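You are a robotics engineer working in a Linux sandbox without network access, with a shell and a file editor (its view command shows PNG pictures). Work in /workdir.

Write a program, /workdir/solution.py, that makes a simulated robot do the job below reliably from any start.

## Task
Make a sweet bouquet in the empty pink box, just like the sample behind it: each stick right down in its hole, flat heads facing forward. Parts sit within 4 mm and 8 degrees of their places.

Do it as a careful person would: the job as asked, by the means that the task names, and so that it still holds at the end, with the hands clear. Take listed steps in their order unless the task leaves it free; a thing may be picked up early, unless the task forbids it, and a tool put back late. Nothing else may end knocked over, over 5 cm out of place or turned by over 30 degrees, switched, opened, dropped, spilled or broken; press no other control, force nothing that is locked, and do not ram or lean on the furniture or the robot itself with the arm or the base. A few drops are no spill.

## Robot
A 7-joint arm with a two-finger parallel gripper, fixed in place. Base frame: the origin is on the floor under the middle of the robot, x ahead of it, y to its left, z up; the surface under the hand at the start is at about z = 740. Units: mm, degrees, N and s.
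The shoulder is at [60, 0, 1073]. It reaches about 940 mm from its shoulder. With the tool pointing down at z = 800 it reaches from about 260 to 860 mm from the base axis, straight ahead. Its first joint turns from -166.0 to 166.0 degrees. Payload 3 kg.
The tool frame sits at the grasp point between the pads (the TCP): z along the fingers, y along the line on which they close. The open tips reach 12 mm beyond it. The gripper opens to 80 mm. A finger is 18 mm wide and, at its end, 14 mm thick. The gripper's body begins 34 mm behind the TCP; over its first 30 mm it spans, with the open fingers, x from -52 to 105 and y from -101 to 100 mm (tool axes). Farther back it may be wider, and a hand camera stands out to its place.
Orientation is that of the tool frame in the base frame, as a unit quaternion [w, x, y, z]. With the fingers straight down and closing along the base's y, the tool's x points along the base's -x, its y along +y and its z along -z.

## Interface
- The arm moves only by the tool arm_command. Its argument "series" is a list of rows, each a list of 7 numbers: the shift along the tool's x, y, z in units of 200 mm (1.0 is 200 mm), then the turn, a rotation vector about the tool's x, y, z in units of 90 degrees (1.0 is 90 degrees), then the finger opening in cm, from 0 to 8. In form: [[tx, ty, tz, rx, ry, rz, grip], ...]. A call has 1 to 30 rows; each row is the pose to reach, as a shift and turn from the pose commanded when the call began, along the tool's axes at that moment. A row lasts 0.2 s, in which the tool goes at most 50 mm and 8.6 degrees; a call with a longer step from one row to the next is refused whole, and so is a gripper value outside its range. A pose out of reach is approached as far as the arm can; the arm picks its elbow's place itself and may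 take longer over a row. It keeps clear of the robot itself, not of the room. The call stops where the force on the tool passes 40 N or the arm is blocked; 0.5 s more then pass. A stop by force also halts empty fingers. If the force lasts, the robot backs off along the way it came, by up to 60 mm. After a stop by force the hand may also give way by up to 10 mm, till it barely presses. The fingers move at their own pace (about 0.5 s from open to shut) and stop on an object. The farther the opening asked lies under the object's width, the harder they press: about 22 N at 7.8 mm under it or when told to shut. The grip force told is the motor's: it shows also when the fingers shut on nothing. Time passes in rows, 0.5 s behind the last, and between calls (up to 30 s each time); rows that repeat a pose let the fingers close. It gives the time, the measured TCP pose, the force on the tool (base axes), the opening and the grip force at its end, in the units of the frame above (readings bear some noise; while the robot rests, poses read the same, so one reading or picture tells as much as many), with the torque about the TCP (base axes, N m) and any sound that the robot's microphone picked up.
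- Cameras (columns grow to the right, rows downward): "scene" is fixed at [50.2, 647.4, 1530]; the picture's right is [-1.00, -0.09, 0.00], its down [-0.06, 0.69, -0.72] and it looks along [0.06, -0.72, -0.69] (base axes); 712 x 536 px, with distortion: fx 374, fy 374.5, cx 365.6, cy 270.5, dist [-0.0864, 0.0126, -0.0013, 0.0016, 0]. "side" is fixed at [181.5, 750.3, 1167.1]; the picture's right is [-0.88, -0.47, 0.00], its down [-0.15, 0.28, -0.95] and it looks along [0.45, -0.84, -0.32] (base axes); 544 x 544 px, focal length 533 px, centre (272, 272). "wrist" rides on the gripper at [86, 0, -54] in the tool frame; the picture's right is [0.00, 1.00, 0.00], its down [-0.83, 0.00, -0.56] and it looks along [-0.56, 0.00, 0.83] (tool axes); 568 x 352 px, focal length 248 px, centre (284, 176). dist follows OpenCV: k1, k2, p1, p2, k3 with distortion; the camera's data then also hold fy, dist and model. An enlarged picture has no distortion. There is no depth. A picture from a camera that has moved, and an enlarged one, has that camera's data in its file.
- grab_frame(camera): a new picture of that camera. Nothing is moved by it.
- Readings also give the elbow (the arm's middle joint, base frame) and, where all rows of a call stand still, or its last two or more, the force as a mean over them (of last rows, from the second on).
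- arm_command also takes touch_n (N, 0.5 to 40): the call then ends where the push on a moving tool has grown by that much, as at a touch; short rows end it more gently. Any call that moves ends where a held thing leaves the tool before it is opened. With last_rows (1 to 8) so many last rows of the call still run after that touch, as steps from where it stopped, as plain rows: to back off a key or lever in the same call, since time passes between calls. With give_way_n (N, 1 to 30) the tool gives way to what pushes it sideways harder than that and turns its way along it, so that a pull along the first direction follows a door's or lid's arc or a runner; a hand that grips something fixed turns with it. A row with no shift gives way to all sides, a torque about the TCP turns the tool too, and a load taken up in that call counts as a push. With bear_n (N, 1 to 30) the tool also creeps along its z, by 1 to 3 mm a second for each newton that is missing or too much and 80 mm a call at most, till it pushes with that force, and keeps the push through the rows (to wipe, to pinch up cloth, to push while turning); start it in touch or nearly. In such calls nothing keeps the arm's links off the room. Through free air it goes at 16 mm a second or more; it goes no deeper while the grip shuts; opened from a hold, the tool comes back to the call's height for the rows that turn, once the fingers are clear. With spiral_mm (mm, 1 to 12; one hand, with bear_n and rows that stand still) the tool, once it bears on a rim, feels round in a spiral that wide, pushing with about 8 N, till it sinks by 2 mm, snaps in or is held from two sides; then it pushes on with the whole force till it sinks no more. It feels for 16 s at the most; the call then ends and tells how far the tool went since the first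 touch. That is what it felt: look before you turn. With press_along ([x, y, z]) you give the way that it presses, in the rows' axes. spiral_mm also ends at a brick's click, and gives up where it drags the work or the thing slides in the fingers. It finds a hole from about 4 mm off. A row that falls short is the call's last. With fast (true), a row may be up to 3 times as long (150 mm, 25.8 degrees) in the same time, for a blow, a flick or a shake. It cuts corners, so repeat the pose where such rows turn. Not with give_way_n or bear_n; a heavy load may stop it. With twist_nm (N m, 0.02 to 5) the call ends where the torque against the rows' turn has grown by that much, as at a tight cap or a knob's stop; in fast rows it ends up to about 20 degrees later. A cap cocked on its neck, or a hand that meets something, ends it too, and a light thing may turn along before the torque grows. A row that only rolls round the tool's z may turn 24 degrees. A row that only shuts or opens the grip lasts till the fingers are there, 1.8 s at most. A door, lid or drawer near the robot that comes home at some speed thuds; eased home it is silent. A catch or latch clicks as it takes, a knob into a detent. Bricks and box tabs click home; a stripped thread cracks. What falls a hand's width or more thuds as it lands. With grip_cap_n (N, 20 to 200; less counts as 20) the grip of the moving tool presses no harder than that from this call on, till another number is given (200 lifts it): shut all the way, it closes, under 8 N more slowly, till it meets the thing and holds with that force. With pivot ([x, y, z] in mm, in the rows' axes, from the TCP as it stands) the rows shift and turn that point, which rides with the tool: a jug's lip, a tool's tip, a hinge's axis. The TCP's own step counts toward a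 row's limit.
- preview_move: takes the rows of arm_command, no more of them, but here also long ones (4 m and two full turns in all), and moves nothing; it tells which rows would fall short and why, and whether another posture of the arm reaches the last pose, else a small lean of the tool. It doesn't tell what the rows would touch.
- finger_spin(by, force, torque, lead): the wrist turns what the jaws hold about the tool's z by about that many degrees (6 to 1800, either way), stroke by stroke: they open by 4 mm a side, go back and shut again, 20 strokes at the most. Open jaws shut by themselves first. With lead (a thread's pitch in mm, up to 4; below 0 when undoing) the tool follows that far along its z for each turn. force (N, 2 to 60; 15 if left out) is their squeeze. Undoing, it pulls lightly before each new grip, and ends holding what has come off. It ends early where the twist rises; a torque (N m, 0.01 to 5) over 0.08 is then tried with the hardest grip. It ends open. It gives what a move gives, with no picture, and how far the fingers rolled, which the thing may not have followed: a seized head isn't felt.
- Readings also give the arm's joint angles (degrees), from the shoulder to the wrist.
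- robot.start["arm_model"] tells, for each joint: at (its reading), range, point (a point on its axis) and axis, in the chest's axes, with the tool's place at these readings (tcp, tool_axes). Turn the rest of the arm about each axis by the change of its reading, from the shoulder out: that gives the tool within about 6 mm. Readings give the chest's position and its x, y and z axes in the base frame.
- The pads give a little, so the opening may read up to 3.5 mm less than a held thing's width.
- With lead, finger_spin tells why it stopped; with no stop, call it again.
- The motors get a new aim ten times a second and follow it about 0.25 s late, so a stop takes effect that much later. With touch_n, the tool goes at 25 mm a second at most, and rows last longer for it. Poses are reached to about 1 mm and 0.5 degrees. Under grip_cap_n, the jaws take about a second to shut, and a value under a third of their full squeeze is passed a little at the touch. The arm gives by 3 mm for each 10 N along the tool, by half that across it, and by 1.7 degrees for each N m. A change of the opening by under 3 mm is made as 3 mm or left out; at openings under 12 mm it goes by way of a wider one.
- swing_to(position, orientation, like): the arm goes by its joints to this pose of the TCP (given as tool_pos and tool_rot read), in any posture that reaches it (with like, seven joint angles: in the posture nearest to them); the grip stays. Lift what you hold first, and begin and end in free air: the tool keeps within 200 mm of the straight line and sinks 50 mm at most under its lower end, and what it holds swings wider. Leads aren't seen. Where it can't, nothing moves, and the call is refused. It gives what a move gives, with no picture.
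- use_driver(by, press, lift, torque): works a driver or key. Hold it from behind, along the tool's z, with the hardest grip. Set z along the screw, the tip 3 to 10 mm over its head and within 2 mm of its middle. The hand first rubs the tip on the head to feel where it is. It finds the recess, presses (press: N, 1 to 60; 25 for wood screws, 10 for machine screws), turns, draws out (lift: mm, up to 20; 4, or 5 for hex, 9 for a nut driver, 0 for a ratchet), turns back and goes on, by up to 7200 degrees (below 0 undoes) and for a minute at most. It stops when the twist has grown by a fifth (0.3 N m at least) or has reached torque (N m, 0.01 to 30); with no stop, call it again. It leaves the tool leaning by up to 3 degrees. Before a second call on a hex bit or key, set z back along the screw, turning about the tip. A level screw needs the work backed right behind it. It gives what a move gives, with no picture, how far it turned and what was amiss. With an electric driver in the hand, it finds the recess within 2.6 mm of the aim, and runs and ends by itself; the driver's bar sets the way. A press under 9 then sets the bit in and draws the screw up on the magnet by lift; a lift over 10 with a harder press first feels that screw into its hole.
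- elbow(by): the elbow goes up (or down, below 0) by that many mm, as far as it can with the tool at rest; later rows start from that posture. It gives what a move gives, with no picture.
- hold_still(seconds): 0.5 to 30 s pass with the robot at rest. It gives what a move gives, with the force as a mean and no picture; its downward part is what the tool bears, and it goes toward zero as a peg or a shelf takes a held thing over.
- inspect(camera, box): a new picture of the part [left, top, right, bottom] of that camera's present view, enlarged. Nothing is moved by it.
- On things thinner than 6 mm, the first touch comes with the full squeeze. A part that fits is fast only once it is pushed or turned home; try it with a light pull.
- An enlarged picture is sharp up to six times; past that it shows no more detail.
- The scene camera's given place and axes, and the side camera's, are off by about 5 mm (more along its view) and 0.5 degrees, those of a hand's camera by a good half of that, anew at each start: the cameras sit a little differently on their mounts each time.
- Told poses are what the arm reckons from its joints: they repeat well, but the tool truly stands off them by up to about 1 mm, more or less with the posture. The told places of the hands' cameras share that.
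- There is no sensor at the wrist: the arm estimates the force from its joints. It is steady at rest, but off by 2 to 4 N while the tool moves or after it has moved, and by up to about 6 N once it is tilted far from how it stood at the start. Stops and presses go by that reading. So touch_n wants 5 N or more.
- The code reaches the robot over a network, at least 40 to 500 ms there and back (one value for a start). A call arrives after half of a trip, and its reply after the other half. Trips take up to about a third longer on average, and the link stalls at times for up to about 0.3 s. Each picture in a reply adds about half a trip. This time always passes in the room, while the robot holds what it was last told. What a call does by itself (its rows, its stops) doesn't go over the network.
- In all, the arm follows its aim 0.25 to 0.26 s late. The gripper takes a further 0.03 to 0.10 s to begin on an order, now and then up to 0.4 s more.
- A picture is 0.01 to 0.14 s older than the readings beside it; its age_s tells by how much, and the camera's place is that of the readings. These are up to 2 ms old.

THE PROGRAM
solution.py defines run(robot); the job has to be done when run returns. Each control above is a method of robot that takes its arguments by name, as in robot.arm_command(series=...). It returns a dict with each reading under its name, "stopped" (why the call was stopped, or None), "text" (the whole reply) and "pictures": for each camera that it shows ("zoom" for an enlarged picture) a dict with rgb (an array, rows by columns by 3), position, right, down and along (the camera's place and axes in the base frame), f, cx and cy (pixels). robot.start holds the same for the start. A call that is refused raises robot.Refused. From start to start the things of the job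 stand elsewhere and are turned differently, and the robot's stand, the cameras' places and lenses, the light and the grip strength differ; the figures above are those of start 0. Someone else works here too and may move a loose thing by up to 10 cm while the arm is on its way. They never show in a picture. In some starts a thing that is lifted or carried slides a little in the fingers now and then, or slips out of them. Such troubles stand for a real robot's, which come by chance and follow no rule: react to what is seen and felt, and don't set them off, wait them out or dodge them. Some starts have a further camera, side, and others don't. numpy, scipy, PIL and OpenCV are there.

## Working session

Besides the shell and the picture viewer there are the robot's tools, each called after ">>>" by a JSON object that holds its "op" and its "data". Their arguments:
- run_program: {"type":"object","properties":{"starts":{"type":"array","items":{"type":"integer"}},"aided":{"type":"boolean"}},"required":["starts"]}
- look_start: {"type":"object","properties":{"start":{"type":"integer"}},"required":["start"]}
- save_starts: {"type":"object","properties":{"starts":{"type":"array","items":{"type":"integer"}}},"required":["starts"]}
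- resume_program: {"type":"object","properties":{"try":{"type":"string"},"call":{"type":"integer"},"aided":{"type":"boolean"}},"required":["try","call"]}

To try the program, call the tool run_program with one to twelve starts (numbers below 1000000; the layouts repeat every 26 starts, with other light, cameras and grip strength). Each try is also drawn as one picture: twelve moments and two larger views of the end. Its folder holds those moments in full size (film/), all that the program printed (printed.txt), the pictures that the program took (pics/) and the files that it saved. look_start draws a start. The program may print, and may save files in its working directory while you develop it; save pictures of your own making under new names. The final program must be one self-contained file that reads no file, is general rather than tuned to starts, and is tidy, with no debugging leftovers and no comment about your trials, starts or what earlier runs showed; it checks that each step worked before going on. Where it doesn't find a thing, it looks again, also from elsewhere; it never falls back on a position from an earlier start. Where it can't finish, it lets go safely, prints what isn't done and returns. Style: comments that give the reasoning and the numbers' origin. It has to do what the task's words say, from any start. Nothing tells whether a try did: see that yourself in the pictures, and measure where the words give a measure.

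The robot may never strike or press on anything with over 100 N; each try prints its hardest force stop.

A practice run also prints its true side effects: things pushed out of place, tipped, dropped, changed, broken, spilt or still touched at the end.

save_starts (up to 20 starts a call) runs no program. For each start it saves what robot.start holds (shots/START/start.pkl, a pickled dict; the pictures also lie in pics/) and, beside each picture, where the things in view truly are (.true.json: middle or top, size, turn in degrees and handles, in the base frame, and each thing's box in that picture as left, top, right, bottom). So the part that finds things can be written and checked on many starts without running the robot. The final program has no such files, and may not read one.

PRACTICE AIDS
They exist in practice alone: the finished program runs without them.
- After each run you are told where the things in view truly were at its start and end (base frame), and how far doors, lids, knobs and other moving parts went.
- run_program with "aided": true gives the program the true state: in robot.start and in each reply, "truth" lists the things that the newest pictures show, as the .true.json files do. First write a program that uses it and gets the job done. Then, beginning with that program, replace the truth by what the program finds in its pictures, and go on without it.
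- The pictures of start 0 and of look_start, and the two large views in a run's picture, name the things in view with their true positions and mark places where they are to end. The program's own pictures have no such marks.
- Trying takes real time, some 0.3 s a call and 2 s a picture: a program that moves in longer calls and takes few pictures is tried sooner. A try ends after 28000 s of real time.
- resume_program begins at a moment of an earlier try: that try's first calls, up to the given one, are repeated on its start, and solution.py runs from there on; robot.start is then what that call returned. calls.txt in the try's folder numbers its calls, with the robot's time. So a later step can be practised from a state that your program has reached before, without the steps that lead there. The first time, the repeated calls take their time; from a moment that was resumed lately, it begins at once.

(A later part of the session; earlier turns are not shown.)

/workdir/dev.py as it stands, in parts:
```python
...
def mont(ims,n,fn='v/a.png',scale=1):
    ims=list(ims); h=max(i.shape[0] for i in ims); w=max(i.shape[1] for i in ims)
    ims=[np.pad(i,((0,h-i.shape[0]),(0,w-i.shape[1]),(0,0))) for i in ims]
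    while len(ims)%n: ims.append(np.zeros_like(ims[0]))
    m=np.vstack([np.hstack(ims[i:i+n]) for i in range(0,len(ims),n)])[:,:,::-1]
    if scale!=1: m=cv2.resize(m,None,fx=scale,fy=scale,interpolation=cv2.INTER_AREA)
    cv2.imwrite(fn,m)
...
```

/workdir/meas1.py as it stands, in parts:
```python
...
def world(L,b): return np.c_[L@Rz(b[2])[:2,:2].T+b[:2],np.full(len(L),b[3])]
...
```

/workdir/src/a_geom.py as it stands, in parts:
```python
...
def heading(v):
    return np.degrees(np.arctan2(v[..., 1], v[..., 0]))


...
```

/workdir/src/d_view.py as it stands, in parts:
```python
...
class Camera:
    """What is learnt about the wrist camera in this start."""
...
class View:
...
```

>>> {"op": "run_program", "data": {"starts": [0,2,7]}}

```text
start 0: the program ran to its end; ended at 577 s after 258 calls; force stops 0; side effects: none; picture: runs/009_start0/film.png
truly, at the start (base frame, mm): bouquet box middle [535.0, -48.0, 762.0], turned -53.0 degrees; ball lollipop middle [520.0, 284.0, 785.0], turned -87.0 degrees; ball lollipop middle [528.0, 136.0, 785.0], turned -87.0 degrees; swirl lollipop middle [581.0, 286.0, 806.0], turned -87.0 degrees; bow pick middle [586.0, 213.0, 774.0], turned -87.0 degrees; swirl lollipop middle [590.0, 139.0, 806.0], turned -87.0 degrees; toffee pick middle [642.0, 289.0, 831.0], turned -87.0 degrees; star pick middle [646.0, 215.0, 828.0], turned -87.0 degrees; toffee pick middle [649.0, 143.0, 831.0], turned -87.0 degrees; ball lollipop middle [530.0, -269.0, 785.0], turned -95.0 degrees; ball lollipop middle [523.0, -343.0, 785.0], turned -95.0 degrees; ball lollipop middle [517.0, -416.0, 785.0], turned -95.0 degrees; swirl lollipop middle [643.0, -189.0, 746.0], turned 62.0 degrees; swirl lollipop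 middle [694.0, -169.0, 746.0], turned -169.0 degrees; star pick middle [652.0, -281.0, 828.0], turned -95.0 degrees; toffee pick middle [639.0, -427.0, 831.0], turned -95.0 degrees
truly, at the end (base frame, mm): bouquet box middle [535.0, -48.0, 762.0], turned -53.0 degrees; ball lollipop middle [520.0, 284.0, 785.0], turned -87.0 degrees; ball lollipop middle [528.0, 136.0, 785.0], turned -87.0 degrees; swirl lollipop middle [581.0, 286.0, 806.0], turned -87.0 degrees; bow pick middle [586.0, 213.0, 774.0], turned -87.0 degrees; swirl lollipop middle [590.0, 139.0, 806.0], turned -87.0 degrees; toffee pick middle [642.0, 289.0, 831.0], turned -87.0 degrees; star pick middle [646.0, 215.0, 828.0], turned -87.0 degrees; toffee pick middle [649.0, 143.0, 831.0], turned -87.0 degrees; ball lollipop middle [530.0, -269.0, 785.0], turned -95.0 degrees; ball lollipop middle [523.0, -343.0, 785.0], turned -95.0 degrees; ball lollipop middle [517.0, -416.0, 785.0], turned -95.0 degrees; swirl lollipop middle [643.0, -189.0, 746.0], turned 62.0 degrees; swirl lollipop middle [694.0, -169.0, 746.0], turned -169.0 degrees; star pick middle [652.0, -281.0, 828.0], turned -95.0 degrees; toffee pick middle [639.0, -427.0, 831.0], turned -95.0 degrees
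Traceback (most recent call last):
  File "solution.py", line 1438, in run
    S.survey()
    ~~~~~~~~^^
  File "solution.py", line 1426, in survey
    raise Unfinished("the empty box or the sample was not found")
<run_path>.Unfinished: the empty box or the sample was not found

t 892 pics 112 stands 2 sweets 20 pattern 0 []

start 2: the program ran to its end; ended at 238 s after 93 calls; force stops 0; side effects: none; picture: runs/009_start2/film.png
truly, at the start (base frame, mm): bouquet box middle [646.0, 58.0, 762.0], turned 79.0 degrees; ball lollipop middle [523.0, 403.0, 785.0], turned -84.0 degrees; ball lollipop middle [541.0, 256.0, 785.0], turned -84.0 degrees; swirl lollipop middle [667.0, 488.0, 746.0], turned 72.0 degrees; bow pick middle [594.0, 337.0, 774.0], turned -83.0 degrees; swirl lollipop middle [602.0, 263.0, 806.0], turned -84.0 degrees; toffee pick middle [552.0, 322.0, 810.0], turned 117.0 degrees; star pick middle [654.0, 342.0, 828.0], turned -84.0 degrees; toffee pick middle [690.0, 245.0, 747.0], turned 121.0 degrees; ball lollipop middle [542.0, -108.0, 785.0], turned -90.0 degrees; ball lollipop middle [542.0, -182.0, 785.0], turned -90.0 degrees; ball lollipop middle [417.0, -237.0, 749.0], turned -10.0 degrees; swirl lollipop middle [606.0, -108.0, 806.0], turned -90.0 degrees; swirl lollipop middle [606.0, -256.0, 806.0], turned -90.0 degrees; star pick middle [665.0, -109.0, 828.0], turned -90.0 degrees; toffee pick middle [709.0, -354.0, 747.0], turned 127.0 degrees
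truly, at the end (base frame, mm): bouquet box middle [646.0, 58.0, 762.0], turned 79.0 degrees; ball lollipop middle [523.0, 403.0, 785.0], turned -84.0 degrees; ball lollipop middle [541.0, 256.0, 785.0], turned -84.0 degrees; swirl lollipop middle [667.0, 488.0, 746.0], turned 72.0 degrees; bow pick middle [594.0, 337.0, 774.0], turned -83.0 degrees; swirl lollipop middle [602.0, 263.0, 806.0], turned -84.0 degrees; toffee pick middle [552.0, 322.0, 810.0], turned 117.0 degrees; star pick middle [654.0, 342.0, 828.0], turned -84.0 degrees; toffee pick middle [690.0, 245.0, 747.0], turned 121.0 degrees; ball lollipop middle [542.0, -108.0, 785.0], turned -90.0 degrees; ball lollipop middle [542.0, -182.0, 785.0], turned -90.0 degrees; ball lollipop middle [417.0, -237.0, 749.0], turned -10.0 degrees; swirl lollipop middle [606.0, -108.0, 806.0], turned -90.0 degrees; swirl lollipop middle [606.0, -256.0, 806.0], turned -90.0 degrees; star pick middle [665.0, -109.0, 828.0], turned -90.0 degrees; toffee pick middle [709.0, -354.0, 747.0], turned 127.0 degrees
t 216 pics 38 stands 1 sweets 16 pattern 15 []

start 7: the program ran to its end; ended at 174 s after 82 calls; force stops 0; side effects: none; picture: runs/009_start7/film.png
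truly, at the start (base frame, mm): bouquet box middle [433.0, 447.0, 762.0], turned -35.0 degrees; ball lollipop middle [155.0, 665.0, 785.0], turned -43.0 degrees; ball lollipop middle [265.0, 565.0, 785.0], turned -43.0 degrees; swirl lollipop middle [198.0, 710.0, 806.0], turned -43.0 degrees; bow pick middle [252.0, 661.0, 774.0], turned -43.0 degrees; swirl lollipop middle [307.0, 611.0, 806.0], turned -43.0 degrees; toffee pick middle [133.0, 764.0, 747.0], turned 137.0 degrees; star pick middle [294.0, 704.0, 828.0], turned -43.0 degrees; toffee pick middle [380.0, 651.0, 747.0], turned 157.0 degrees; ball lollipop middle [531.0, 307.0, 785.0], turned -45.0 degrees; ball lollipop middle [686.0, 147.0, 753.0], turned -149.0 degrees; ball lollipop middle [600.0, 179.0, 749.0], turned -154.0 degrees; swirl lollipop middle [686.0, 355.0, 800.0], turned -96.0 degrees; swirl lollipop middle [680.0, 247.0, 806.0], turned -45.0 degrees; star pick middle [619.0, 393.0, 828.0], turned -45.0 degrees; toffee pick middle [722.0, 289.0, 831.0], turned -45.0 degrees
truly, at the end (base frame, mm): bouquet box middle [433.0, 447.0, 762.0], turned -35.0 degrees; ball lollipop middle [155.0, 665.0, 785.0], turned -43.0 degrees; ball lollipop middle [265.0, 565.0, 785.0], turned -43.0 degrees; swirl lollipop middle [198.0, 710.0, 806.0], turned -43.0 degrees; bow pick middle [252.0, 661.0, 774.0], turned -43.0 degrees; swirl lollipop middle [307.0, 611.0, 806.0], turned -43.0 degrees; toffee pick middle [133.0, 764.0, 747.0], turned 137.0 degrees; star pick middle [294.0, 704.0, 828.0], turned -43.0 degrees; toffee pick middle [380.0, 651.0, 747.0], turned 157.0 degrees; ball lollipop middle [531.0, 307.0, 785.0], turned -45.0 degrees; ball lollipop middle [686.0, 147.0, 753.0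], turned -149.0 degrees; ball lollipop middle [600.0, 179.0, 749.0], turned -154.0 degrees; swirl lollipop middle [686.0, 355.0, 800.0], turned -96.0 degrees; swirl lollipop middle [680.0, 247.0, 806.0], turned -45.0 degrees; star pick middle [619.0, 393.0, 828.0], turned -45.0 degrees; toffee pick middle [722.0, 289.0, 831.0], turned -45.0 degrees
Traceback (most recent call last):
  File "solution.py", line 1438, in run
    S.survey()
    ~~~~~~~~^^
  File "solution.py", line 1396, in survey
    views += self.tour(attempt)
             ~~~~~~~~~^^^^^^^^^
  File "solution.py", line 1364, in tour
    views += self.look(target, 430)
             ~~~~~~~~~^^^^^^^^^^^^^
  File "solution.py", line 1326, in look
    if self.travel(tool, obstacles):
       ~~~~~~~~~~~^^^^^^^^^^^^^^^^^
  File "solution.py", line 1319, in travel
    raise Surprise(f"the arm was stopped on its way ({self.arm.reading['stopped']})")
<run_path>.Surprise: the arm was stopped on its way (None)

t 160 pics 38 stands 2 sweets 16 pattern 13 []
```

```bash
cd /workdir && cat >> dev.py <<'E'

def loadw(d,views=True):
    W=pickle.load(open(f'runs/{d}/world.pkl','rb')); cam=Camera(); cam.wood=W['wood']; cam.error=W['error']; cam.calibrated=True
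    return W,cam,[View(p,cam,o) for p,o in W['pics']] if views else None
E
cat > t0.py <<'E'
from dev import *
W,cam,vs=loadw('009_start2'); print(W['holders'][0][1][:3,3],[ (n,p[:3,3]) for n,p in W['holders']],cam.error[:3,3])
mont([v.rgb for v in vs],7,scale=0.5)
ims=[]
for s in (0,2,7):
    W=pickle.load(open(f'runs/009_start{s}/world.pkl','rb')); print([(round(heading(n)),round(o)) for n,o in W['edges']]); ims.append(np.dstack([W['pillars']*200]*3)[::-1])
print(W['reading']['text']); mont(ims,3,'v/b.png')
E
python3 t0.py; tail -3 runs/009_start7/calls.txt
```

```text
[646.3  58.8 785.3] [('box', array([646.3,  58.8, 785.3])), ('stand', array([593.3, 336.9, 776.3])), ('sample', array([867.7, 189. , 819.3])), ('plinth', array([867.7, 189. , 774.3]))] [-0.1  0.5 -0.1]
[(-180, -235), (0, 1035), (-90, 565), (90, 1155)]
[(-180, -235), (0, 1030), (-90, 415), (90, 1295)]
[(-135, -285), (45, 1080), (-45, 465), (135, 1225)]
time: 174.4
tool_pos: [-39.2, 380.9, 1081.5]
tool_rot: [-0.063, 0.935, 0.257, 0.234]
contact_force: [0.6, 0.7, 0.3]
ft_torque: [-0.01, -0.03, -0.03]
gripper_width: 80.0
grasp_force: 0.1
joint angles: [150.1, -33.7, -30.2, 146.7, -46.8, 72.8, -67.8]
elbow: [181.0, -21.9, 1375.0]
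out of reach, approached as far as the arm can: row 7 (row 7: the arm would meet the robot's body; short by 7.0 mm and 1.0 degrees)
joints allow a turn about the tool's z of: [0.0, -140.0]
chest position: [0.0, 0.0, 1073.0]
chest axes: [[1.0, 0.0, 0.0], [0.0, 1.0, 0.0], [0.0, 0.0, 1.0]]
80 170.9 s arm_command
81 170.9 s grab_frame
82 174.4 s arm_command
```

View /workdir/v/a.png

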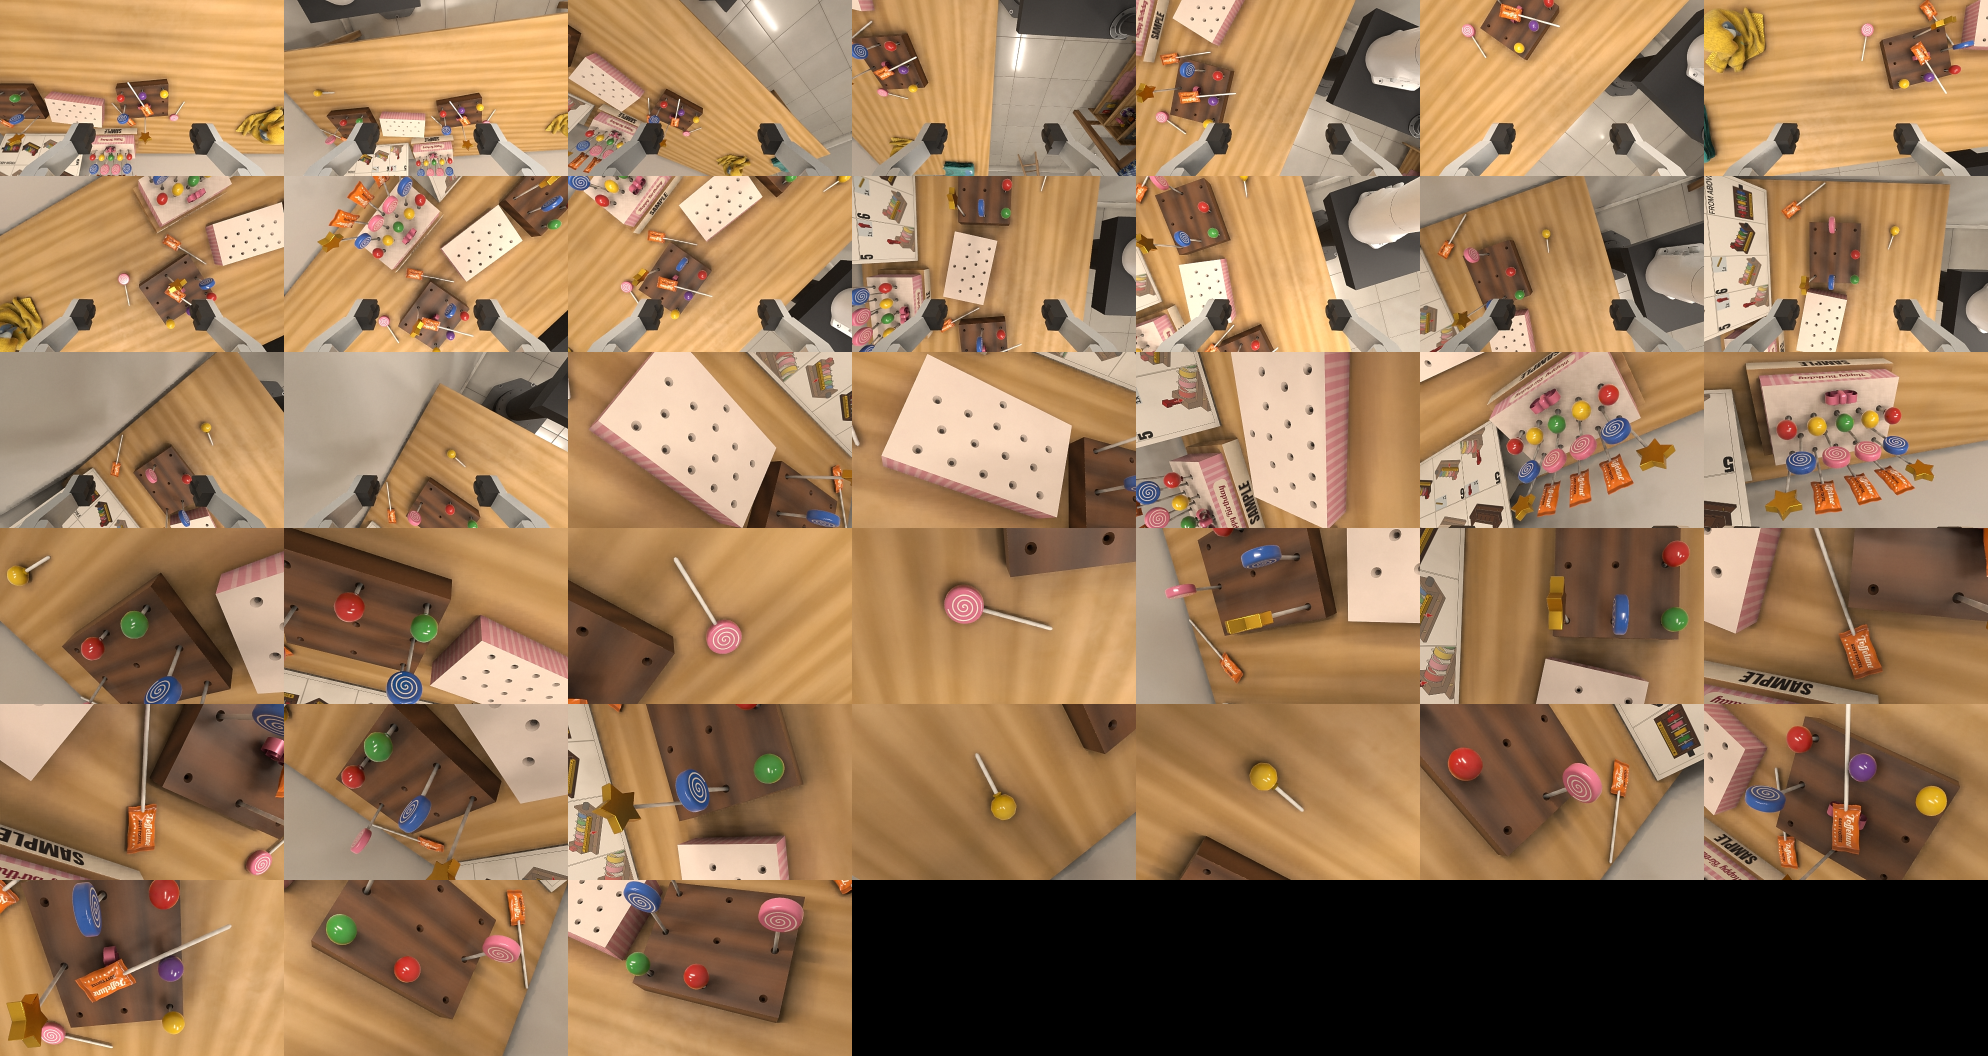

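```bash
cd /workdir && ls && wc -l src/*.py && cat mk.sh dev.py
```

```text
__pycache__
base.py
col.py
dev.py
exp_survey.py
gm.py
handview.py
he14.npy
lib.py
lib0.py
meas1.py
meas2.py
mk.sh
mont.py
mos.py
pics
runs
shots
solution.py
src
start0
t.py
t0.py
tab.py
v
   95 src/a_geom.py
  120 src/b_arm.py
  172 src/c_things.py
  167 src/d_view.py
  203 src/e_find.py
  218 src/f_sweets.py
  156 src/g_room.py
  296 src/h_scene.py
 1427 total
#!/bin/bash
cd /workdir; cat src/*.py $1 > solution.py; python3 -m py_compile solution.py && wc -l solution.py
import glob,pickle,sys,time
src=''.join(open(f).read() for f in sorted(glob.glob('/workdir/src/*.py')))
open('/workdir/lib.py','w').write(src)
from lib import *
import lib
np.set_printoptions(precision=1,suppress=True,linewidth=170)
def mont(ims,n,fn='v/a.png',scale=1):
    ims=list(ims); h=max(i.shape[0] for i in ims); w=max(i.shape[1] for i in ims)
    ims=[np.pad(i,((0,h-i.shape[0]),(0,w-i.shape[1]),(0,0))) for i in ims]
    while len(ims)%n: ims.append(np.zeros_like(ims[0]))
    m=np.vstack([np.hstack(ims[i:i+n]) for i in range(0,len(ims),n)])[:,:,::-1]
    if scale!=1: m=cv2.resize(m,None,fx=scale,fy=scale,interpolation=cv2.INTER_AREA)
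    cv2.imwrite(fn,m)
PAL=dict(wood=(90,70,40),dark=(40,20,20),white=(220,220,220),gold=(200,150,0),yellow=(255,255,0),red=(255,0,0),pink=(255,130,200),purple=(140,0,220),blue=(0,80,255),green=(0,200,0),orange=(255,120,0))
def labels(v):
    im=np.zeros_like(v.rgb)
    for k,c in PAL.items(): im[v.mask(k)>0]=c
    im[v.hidden>0]=im[v.hidden>0]//2+np.array([0,60,60],np.uint8)
    return im
def load8(s):
    st,out=pickle.load(open(f'runs/008_start{s}/survey.pkl','rb'))
    cam=Camera(); return st,cam,[View(o[3],cam,80) for o in out]

def draw(v,sweets,k=2,im=None):
    im=cv2.resize(v.rgb if im is None else im,None,fx=k,fy=k,interpolation=cv2.INTER_CUBIC)
    for s in sweets:
        if not v.frames(s.pose[:3,3],120): continue
        P,n=head_outline(v,s)
        for p in v.project(carry(s.pose,np.r_[P,span(-s.kind.reach+(30 if s.holder else 0),-s.kind.neck,6)[:,None]*EZ])): cv2.circle(im,tuple(int(c) for c in np.clip((p+.5)*k-.5,-9999,9999).round()),1,(0,255,255),-1)
    return im
def crop(v,s,half=36,size=240,im=None):
    k=size/(2*half*v.scale(s.pose[:3,3])); big=draw(v,[s],k,im); p=((v.project(s.pose[:3,3])+.5)*k).astype(int)
    big=np.pad(big,((size,size),(size,size),(0,0))); return big[p[1]+size//2:p[1]+size//2+size,p[0]+size//2:p[0]+size//2+size]

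def loadw(d,views=True):
    W=pickle.load(open(f'runs/{d}/world.pkl','rb')); cam=Camera(); cam.wood=W['wood']; cam.error=W['error']; cam.calibrated=True
    return W,cam,[View(p,cam,o) for p,o in W['pics']] if views else None
```

```bash
cd /workdir && cat src/a_geom.py src/b_arm.py src/c_things.py
```

```text
import itertools
from collections import Counter

import cv2
import numpy as np
from scipy import ndimage
from scipy.optimize import least_squares
from scipy.spatial import cKDTree
from scipy.spatial.transform import Rotation

# ---------------------------------------------------------------- geometry

EX, EY, EZ = np.eye(3)
DOWN = np.diag([-1.0, 1.0, -1.0])       # fingers down, closing along the base's y


def unit(v):
    v = np.asarray(v, float)
    return v / np.maximum(np.linalg.norm(v, axis=-1, keepdims=True), 1e-9)


def turn(vector):
    """Rotation matrix of a rotation vector in degrees."""
    return Rotation.from_rotvec(vector, degrees=True).as_matrix()


def turn_of(matrix):
    return Rotation.from_matrix(matrix).as_rotvec(degrees=True)


def pose(rot=None, pos=(0, 0, 0)):
    """4x4 pose; takes stacks of rotations and places as well."""
    rot = np.eye(3) if rot is None else np.asarray(rot, float)
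    pos = np.asarray(pos, float)
    out = np.zeros(np.broadcast_shapes(rot.shape[:-2], pos.shape[:-1]) + (4, 4))
    out[..., :3, :3], out[..., :3, 3], out[..., 3, 3] = rot, pos, 1
    return out


def inverse(t):
    rot = np.swapaxes(t[..., :3, :3], -1, -2)
    return pose(rot, -(rot @ t[..., :3, 3:])[..., 0])


def carry(t, points):
    """Points given in the frame t (or in each of a stack), in the frame that t is given in."""
    origin = t[:3, 3] if t.ndim == 2 else t[:, None, :3, 3]
    return np.asarray(points, float) @ np.swapaxes(t[..., :3, :3], -1, -2) + origin


def shifted(t, by):
    return pose(t[..., :3, :3], t[..., :3, 3] + by)


def backed(tool, by):
    """A tool pose drawn back along its fingers."""
    return shifted(tool, -by * tool[..., :3, 2])


def frame_of(z, y, origin=(0, 0, 0)):
    """The frame with this z axis whose y axis is nearest to the given one."""
    z, x = np.broadcast_arrays(unit(z), unit(np.cross(y, z)))
    return pose(np.stack([x, np.cross(z, x), z], -1), origin)


def angle_between(a, b):
    return np.degrees(np.arccos(np.clip((unit(a) * unit(b)).sum(-1), -1, 1)))


def heading(v):
    return np.degrees(np.arctan2(v[..., 1], v[..., 0]))


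def wrap(degrees, period=360):
    return (degrees + period / 2) % period - period / 2


def swing(a, b):
    """The shortest rotation that takes direction a to direction b."""
    return turn(unit(np.cross(a, b)) * np.asarray(angle_between(a, b))[..., None])


def lean_and_yaw(rot):
    """A tool orientation as a yaw about the vertical, then a lean (rotation vector)."""
    lean = swing(-EZ, rot[..., :, 2])
    return turn_of(lean), heading(-(np.swapaxes(lean, -1, -2) @ rot)[..., :, 0])


def lattice(*axes):
    return np.stack(np.meshgrid(*axes, indexing="ij"), -1).reshape(-1, len(axes))


def span(low, high, step):
    return np.linspace(low, high, max(2, int(np.ceil((high - low) / step)) + 1))


# ---------------------------------------------------------------- the arm

class Kinematics:
    """The arm's model as the robot tells it, for many postures at once."""

    def __init__(self, start):
        model = start["arm_model"]
        chest = pose(np.array(start["chest axes"]).T, start["chest position"])
        self.at = np.array(model["at"])
        self.low, self.high = np.array(model["range"]).T
        self.points = carry(chest, model["point"])
        self.axes = unit(np.array(model["axis"]) @ chest[:3, :3].T)
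        self.tool = chest @ pose(np.array(model["tool_axes"]).T, model["tcp"])
        self.cross = [np.cross(np.eye(3), axis) for axis in self.axes]

    def forward(self, q):
        """Tool poses, and a point on and the direction of each joint's axis."""
        rot, pos = np.tile(np.eye(3), (len(q), 1, 1)), np.zeros((len(q), 3))
        points, axes = [], []
        for i, k in enumerate(self.cross):
            a = np.radians(q[:, i] - self.at[i])[:, None, None]
            points.append(rot @ self.points[i] + pos)
            axes.append(rot @ self.axes[i])
            rot = rot @ (np.eye(3) + np.sin(a) * k + (1 - np.cos(a)) * (k @ k))
            pos = points[-1] - rot @ self.points[i]
        return pose(rot, pos) @ self.tool, np.stack(points, 1), np.stack(axes, 1)

    def solve(self, goals, q, steps=4):
        """Damped steps from the postures q toward the goals, with the upper arm drawn to
        its unrolled posture as the robot does it. Gives the postures and what is left."""
        q = np.array(q, float)
        for step in range(steps + 1):
            tool, points, axes = self.forward(q)
            spin = turn_of(goals[:, :3, :3] @ np.swapaxes(tool[:, :3, :3], 1, 2))
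            miss = np.c_[(goals - tool)[:, :3, 3] / 300, np.radians(spin)]
            if step == steps:
                return q, 300 * np.linalg.norm(miss, axis=1)
            jac = np.concatenate([np.cross(axes, tool[:, None, :3, 3] - points) / 300, axes], 2)
            pull = np.zeros_like(q)
            pull[:, 2] = -0.1 * np.radians(q[:, 2]) * (step < steps - 2)
            normal = np.swapaxes(jac, 1, 2) @ jac + 1e-3 * np.eye(6)
            rest = miss - (pull[:, None] @ jac)[:, 0]
            change = np.degrees(pull + (jac @ np.linalg.solve(normal, rest[..., None]))[..., 0])
            change /= np.maximum(1, np.abs(change).max(1, keepdims=True) / 25)
            q = np.clip(q + change, self.low, self.high)

    def posture(self, goals):
        """The elbow-up posture for each tool pose, and how many degrees it keeps from the
        joints' limits (below zero where the pose is out of reach)."""
        bearing = heading(goals[:, :3, 3] - 210 * goals[:, :3, 2] - self.points[0])
        roll = bearing - lean_and_yaw(goals[:, :3, :3])[1]
        middle = (self.low[6] + self.high[6]) / 2
        q = np.tile([0.0, 20, 0, 105, 0, 55, 0], (len(goals), 1))
        q[:, 0], q[:, 6] = bearing, middle + wrap(roll - middle)
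        q, miss = self.solve(goals, q, 14)
        room = np.minimum(q - self.low, self.high - q)
        room[:, 3] = np.minimum(room[:, 3], q[:, 3] - 27)   # the arm is stretched at 27 degrees
        return q, np.where(miss < 1, room.min(1), -1)


class Arm:
    """Moves the tool to poses in the base frame and keeps track of the commanded pose."""

    def __init__(self, robot):
        self.robot = robot
        self.model = Kinematics(robot.start)
        self.reading = robot.start
        self.aim = self.measured()
        self.opening = 80.0

    def measured(self):
        w, x, y, z = self.reading["tool_rot"]
        return pose(Rotation.from_quat([x, y, z, w]).as_matrix(), self.reading["tool_pos"])

    def joints(self):
        return np.array(self.reading["joint angles"], float)

    def width(self):
        return self.reading["gripper_width"]

    def rows(self, poses):
        local = inverse(self.aim) @ np.asarray(poses)
        grip = np.full(len(local), self.opening / 10)
        return np.c_[local[:, :3, 3] / 200, turn_of(local[:, :3, :3]) / 90, grip].tolist()

    def path(self, start, goal, step=40.0, degrees=7.0):
        """Poses along a straight line, eased at both ends. Lean and yaw change evenly, the
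        yaw that way round which keeps the last joint inside its range."""
        ends = np.array([start, goal])
        lean, yaw = lean_and_yaw(ends[:, :3, :3])
        change = wrap(yaw[1] - yaw[0])
        shift = goal[:3, 3] - start[:3, 3]
        if np.abs(turn_of(start[:3, :3].T @ goal[:3, :3])).max() > 5 or np.linalg.norm(shift) > 80:
            q = self.model.posture(ends)[0]
            wanted = (q[1, 0] - q[0, 0]) - (q[1, 6] - q[0, 6])
            change = wanted + wrap(change - wanted)
        count = max(np.linalg.norm(shift) / step, (np.linalg.norm(lean[1] - lean[0]) + abs(change)) / degrees)
        ramp = np.arange(np.ceil(count) + 2) + 1
        s = np.cumsum(np.minimum(np.minimum(ramp, ramp[::-1]), 3))[:, None]
        s = s / s[-1]
        rot = turn(lean[0] + s * (lean[1] - lean[0])) @ turn((yaw[0] + s * change) * EZ) @ DOWN
        return pose(rot, start[:3, 3] + s * shift)

    def follow(self, poses, **options):
        """Runs through the poses; tells whether the last one was reached. After a stop, or
        a row that fell short, the robot counts on from where the tool stands."""
        for first in range(0, len(poses), 30):
            part = poses[first:first + 30]
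            self.reading = self.robot.arm_command(series=self.rows(part), **options)
            short = any(key.startswith("out of reach") for key in self.reading)
            if self.reading["stopped"] or short:
                self.aim = self.measured()
                return False
            self.aim = np.array(part[-1])
        return True

    def move(self, goal, step=40.0, **options):
        return self.follow(self.path(self.aim, goal, step), **options)


# ---------------------------------------------------------------- the things of the job
# All sizes are in mm and were measured on the kit itself in enlarged pictures.

TABLE_Z = 740.0             # told; the calibration on the box refines it
REACH = 1020.0              # from the base's axis; nothing farther off can be fetched
STICK_RADIUS = 2.25
HOLE_DEPTH = 30.0
PLINTH_HEIGHT = 34.0        # the sample stands on one
MOUTH_RADIUS = 5.2          # the holes are countersunk


def ring(rx, rz, count=32):
    a = np.arange(count) * 2 * np.pi / count
    return np.c_[rx * np.cos(a), np.zeros(count), rz * np.sin(a)]


def both_faces(points, half):
    return np.r_[points + half * EY, points - half * EY]


def ball_head():
    k = np.arange(300) + 0.5            # a golden-angle spiral covers a sphere evenly
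    z = 1 - k / 150
    return [13.6 * np.c_[np.sqrt(1 - z * z) * np.cos(2.4 * k), np.sqrt(1 - z * z) * np.sin(2.4 * k), z]]


def swirl_head():
    layers = [(20, 0), (20, 3), (19.2, 5), (17, 6), (11, 6), (4, 6)]
    return [np.vstack([both_faces(ring(r, r, int(2.4 * r)), half) for r, half in layers])]


def toffee_head():
    """A pillow: full thickness in the middle, flat at the seams."""
    u, v = lattice(span(-1, 1, 0.25), span(-1, 1, 0.15)).T
    half = 0.5 + 6.5 * np.sqrt(1 - u ** 2) * (1 - v ** 2) ** 0.8
    x, z = u * (15.5 + v ** 2), 28.5 * v
    return [np.r_[np.c_[x, half, z], np.c_[x, -half, z]]]


def star_head():
    """Five kites round the middle."""
    kite = np.array([[0, 0, 0], [-7, 0, 9.7], [0, 0, 24.2], [7, 0, 9.7], [0, 0, 0]])
    kite = np.vstack([kite[:-1] + s * np.diff(kite, axis=0) for s in (0, 0.33, 0.67)])
    return [np.r_[kite, both_faces(kite, 6)] @ turn(72 * k * EY) for k in range(5)]


def bow_head():
    loops = [ring(10, 9, 20) + side * 12.5 * EX for side in (-1, 1)]
    return [np.r_[loop, both_faces(loop, 6.5)] for loop in loops] + [both_faces(ring(4, 7, 8), 8)]


class Kind:
    """A sort of sweet. Its frame is in the middle of the head: z up the stick, y out of the
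    flat face. `reach` is the way from there to the stick's tip; the head is given as convex
    parts."""

    def __init__(self, name, colours, reach, parts):
        self.name, self.colours, self.reach, self.parts = name, colours, reach, parts
        head = np.vstack(parts)
        self.head = head[np.unique(np.round(head / 4), axis=0, return_index=True)[1]]
        self.half = np.abs(head).max(0)
        self.tip = -reach * EZ
        self.neck = -head[:, 2].min()
        stick = span(-reach + STICK_RADIUS, -self.neck, 4)[:, None] * EZ
        # the whole sweet as small balls (x, y, z, radius), for clearances
        self.body = np.r_[np.c_[self.head, np.full(len(self.head), 0.3)],
                          np.c_[stick, np.full(len(stick), STICK_RADIUS)]]


BALL = Kind("ball", ("red", "yellow", "green", "purple"), 64.5, ball_head())
SWIRL = Kind("swirl", ("blue", "pink"), 100.0, swirl_head())
BOW = Kind("bow", ("pink",), 46.0, bow_head())
TOFFEE = Kind("toffee", ("orange",), 141.5, toffee_head())
STAR = Kind("star", ("gold",), 140.0, star_head())
KINDS = (BALL, SWIRL, BOW, TOFFEE, STAR)
SORTS = [(kind, colour) for kind in KINDS for colour in kind.colours]


class Holder:
    """A block with holes. Its frame is in the middle of its top, with -y to the front. A
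    hole's frame is in its mouth, with z out of it and y as the holder's."""

    def __init__(self, name, size, holes, shade):
        self.name, self.size, self.shade = name, np.array(size, float), shade
        self.holes = np.array([pose(turn(fan * EY), (x, y, 0)) for x, y, fan in holes])
        self.pose = None

    def seat(self, hole, kind):
        """The pose of a sweet that stands right down in a hole and faces forward."""
        return self.pose @ self.holes[hole] @ pose(pos=(kind.reach - HOLE_DEPTH) * EZ)

    def distance(self, points):
        """Signed distance from the block."""
        local = (points - self.pose[:3, 3]) @ self.pose[:3, :3] + self.size[2] / 2 * EZ
        return box_distance(np.abs(local) - self.size / 2)

    def corners(self):
        """The four lower corners, then the four upper ones."""
        x, y, z = self.size
        return carry(self.pose, lattice([-z, 0], [-y / 2, y / 2], [-x / 2, x / 2])[:, ::-1])

    def may_hide(self, point, eye):
        """False if both lie outside the same face."""
        local = carry(inverse(self.pose), [point, eye]) + self.size[2] / 2 * EZ
        return not ((local.min(0) > self.size / 2) | (local.max(0) < -self.size / 2)).any()

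    def outline(self, step=6.0):
        """Points along the top's rim, with their outward normals."""
        points, normals = [], []
        for axis, side in itertools.product((0, 1), (-1, 1)):
            along = span(-self.size[1 - axis] / 2, self.size[1 - axis] / 2, step)[:, None]
            normal = side * np.eye(3)[axis]
            points.append(normal * self.size / 2 + along * np.eye(3)[1 - axis])
            normals.append(np.tile(normal, (len(along), 1)))
        return np.vstack(points), np.vstack(normals)


def box_distance(excess):
    """Signed distance from a box, given by how much each coordinate passes its half size."""
    return np.sqrt((np.maximum(excess, 0) ** 2).sum(-1)) + np.minimum(excess.max(-1), 0)


def bouquet_box(name):
    """Each hole as x, y and the angle by which it fans out sideways (the sample's sticks)."""
    rows = {-48: [(0, 0)], -16: [(0, 0), (38, 7), (76, 14)], 16: [(20, 4), (60, 12)],
            47: [(0, 0), (38, 8.7), (76, 17)]}
    holes = sorted({(side * x, y, side * fan) for y, row in rows.items() for x, fan in row
                    for side in (-1, 1)}, key=lambda hole: (hole[1], hole[0]))
    return Holder(name, (210, 132, 45), holes, "white")


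def stand():
    holes = [(x, y, 0) for y in (-60, 0, 60) for x in (-74, 0, 74)]
    return Holder("stand", (190, 160, 36), holes, "dark")


def plinth(sample):
    block = Holder("plinth", (236, 158, PLINTH_HEIGHT), [], "wood")
    block.pose = shifted(sample.pose, -sample.size[2] * EZ)
    return block


class Sweet:
    def __init__(self, kind, colour, place, holder=None, hole=None):
        self.kind, self.colour, self.pose = kind, colour, place
        self.holder, self.hole = holder, hole       # where its stick is in, if anywhere
        self.seen_close = False

    def __str__(self):
        return f"{self.colour} {self.kind.name}"

    def body(self):
        return np.c_[carry(self.pose, self.kind.body[:, :3]), self.kind.body[:, 3]]


# The hand as boxes in the tool frame (lower and upper corner): the told sizes, and the rest
# as pictures of the hand show it. A finger's y counts from its pad.
FINGER = np.array([((-9, 0, -8), (9, 14, 12)),
                   ((-10.5, 4, -18), (10.5, 21, -8)),
                   ((-10.5, 8, -34), (10.5, 27, -18))], float)
PALM = np.array([((-22, -103, -120), (22, 105, -34)),       # body and its cable
                 ((-52, -25, -84), (-22, 25, -40)),         # block on the body's back
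                 ((68, -14, -78), (106, 14, -35)),          # camera
                 ((22, -7, -96), (72, 7, -56)),             # its bracket
                 ((-33, -50, -100), (33, 50, -65)),         # flange
                 ((10, -80, -145), (80, -10, -100))], float)    # knob on the last link


def box_points(boxes, step):
    """Points over boxes, their corners among them."""
    return np.vstack([lattice(*[span(*ends, step) for ends in box.T]) for box in boxes])
```

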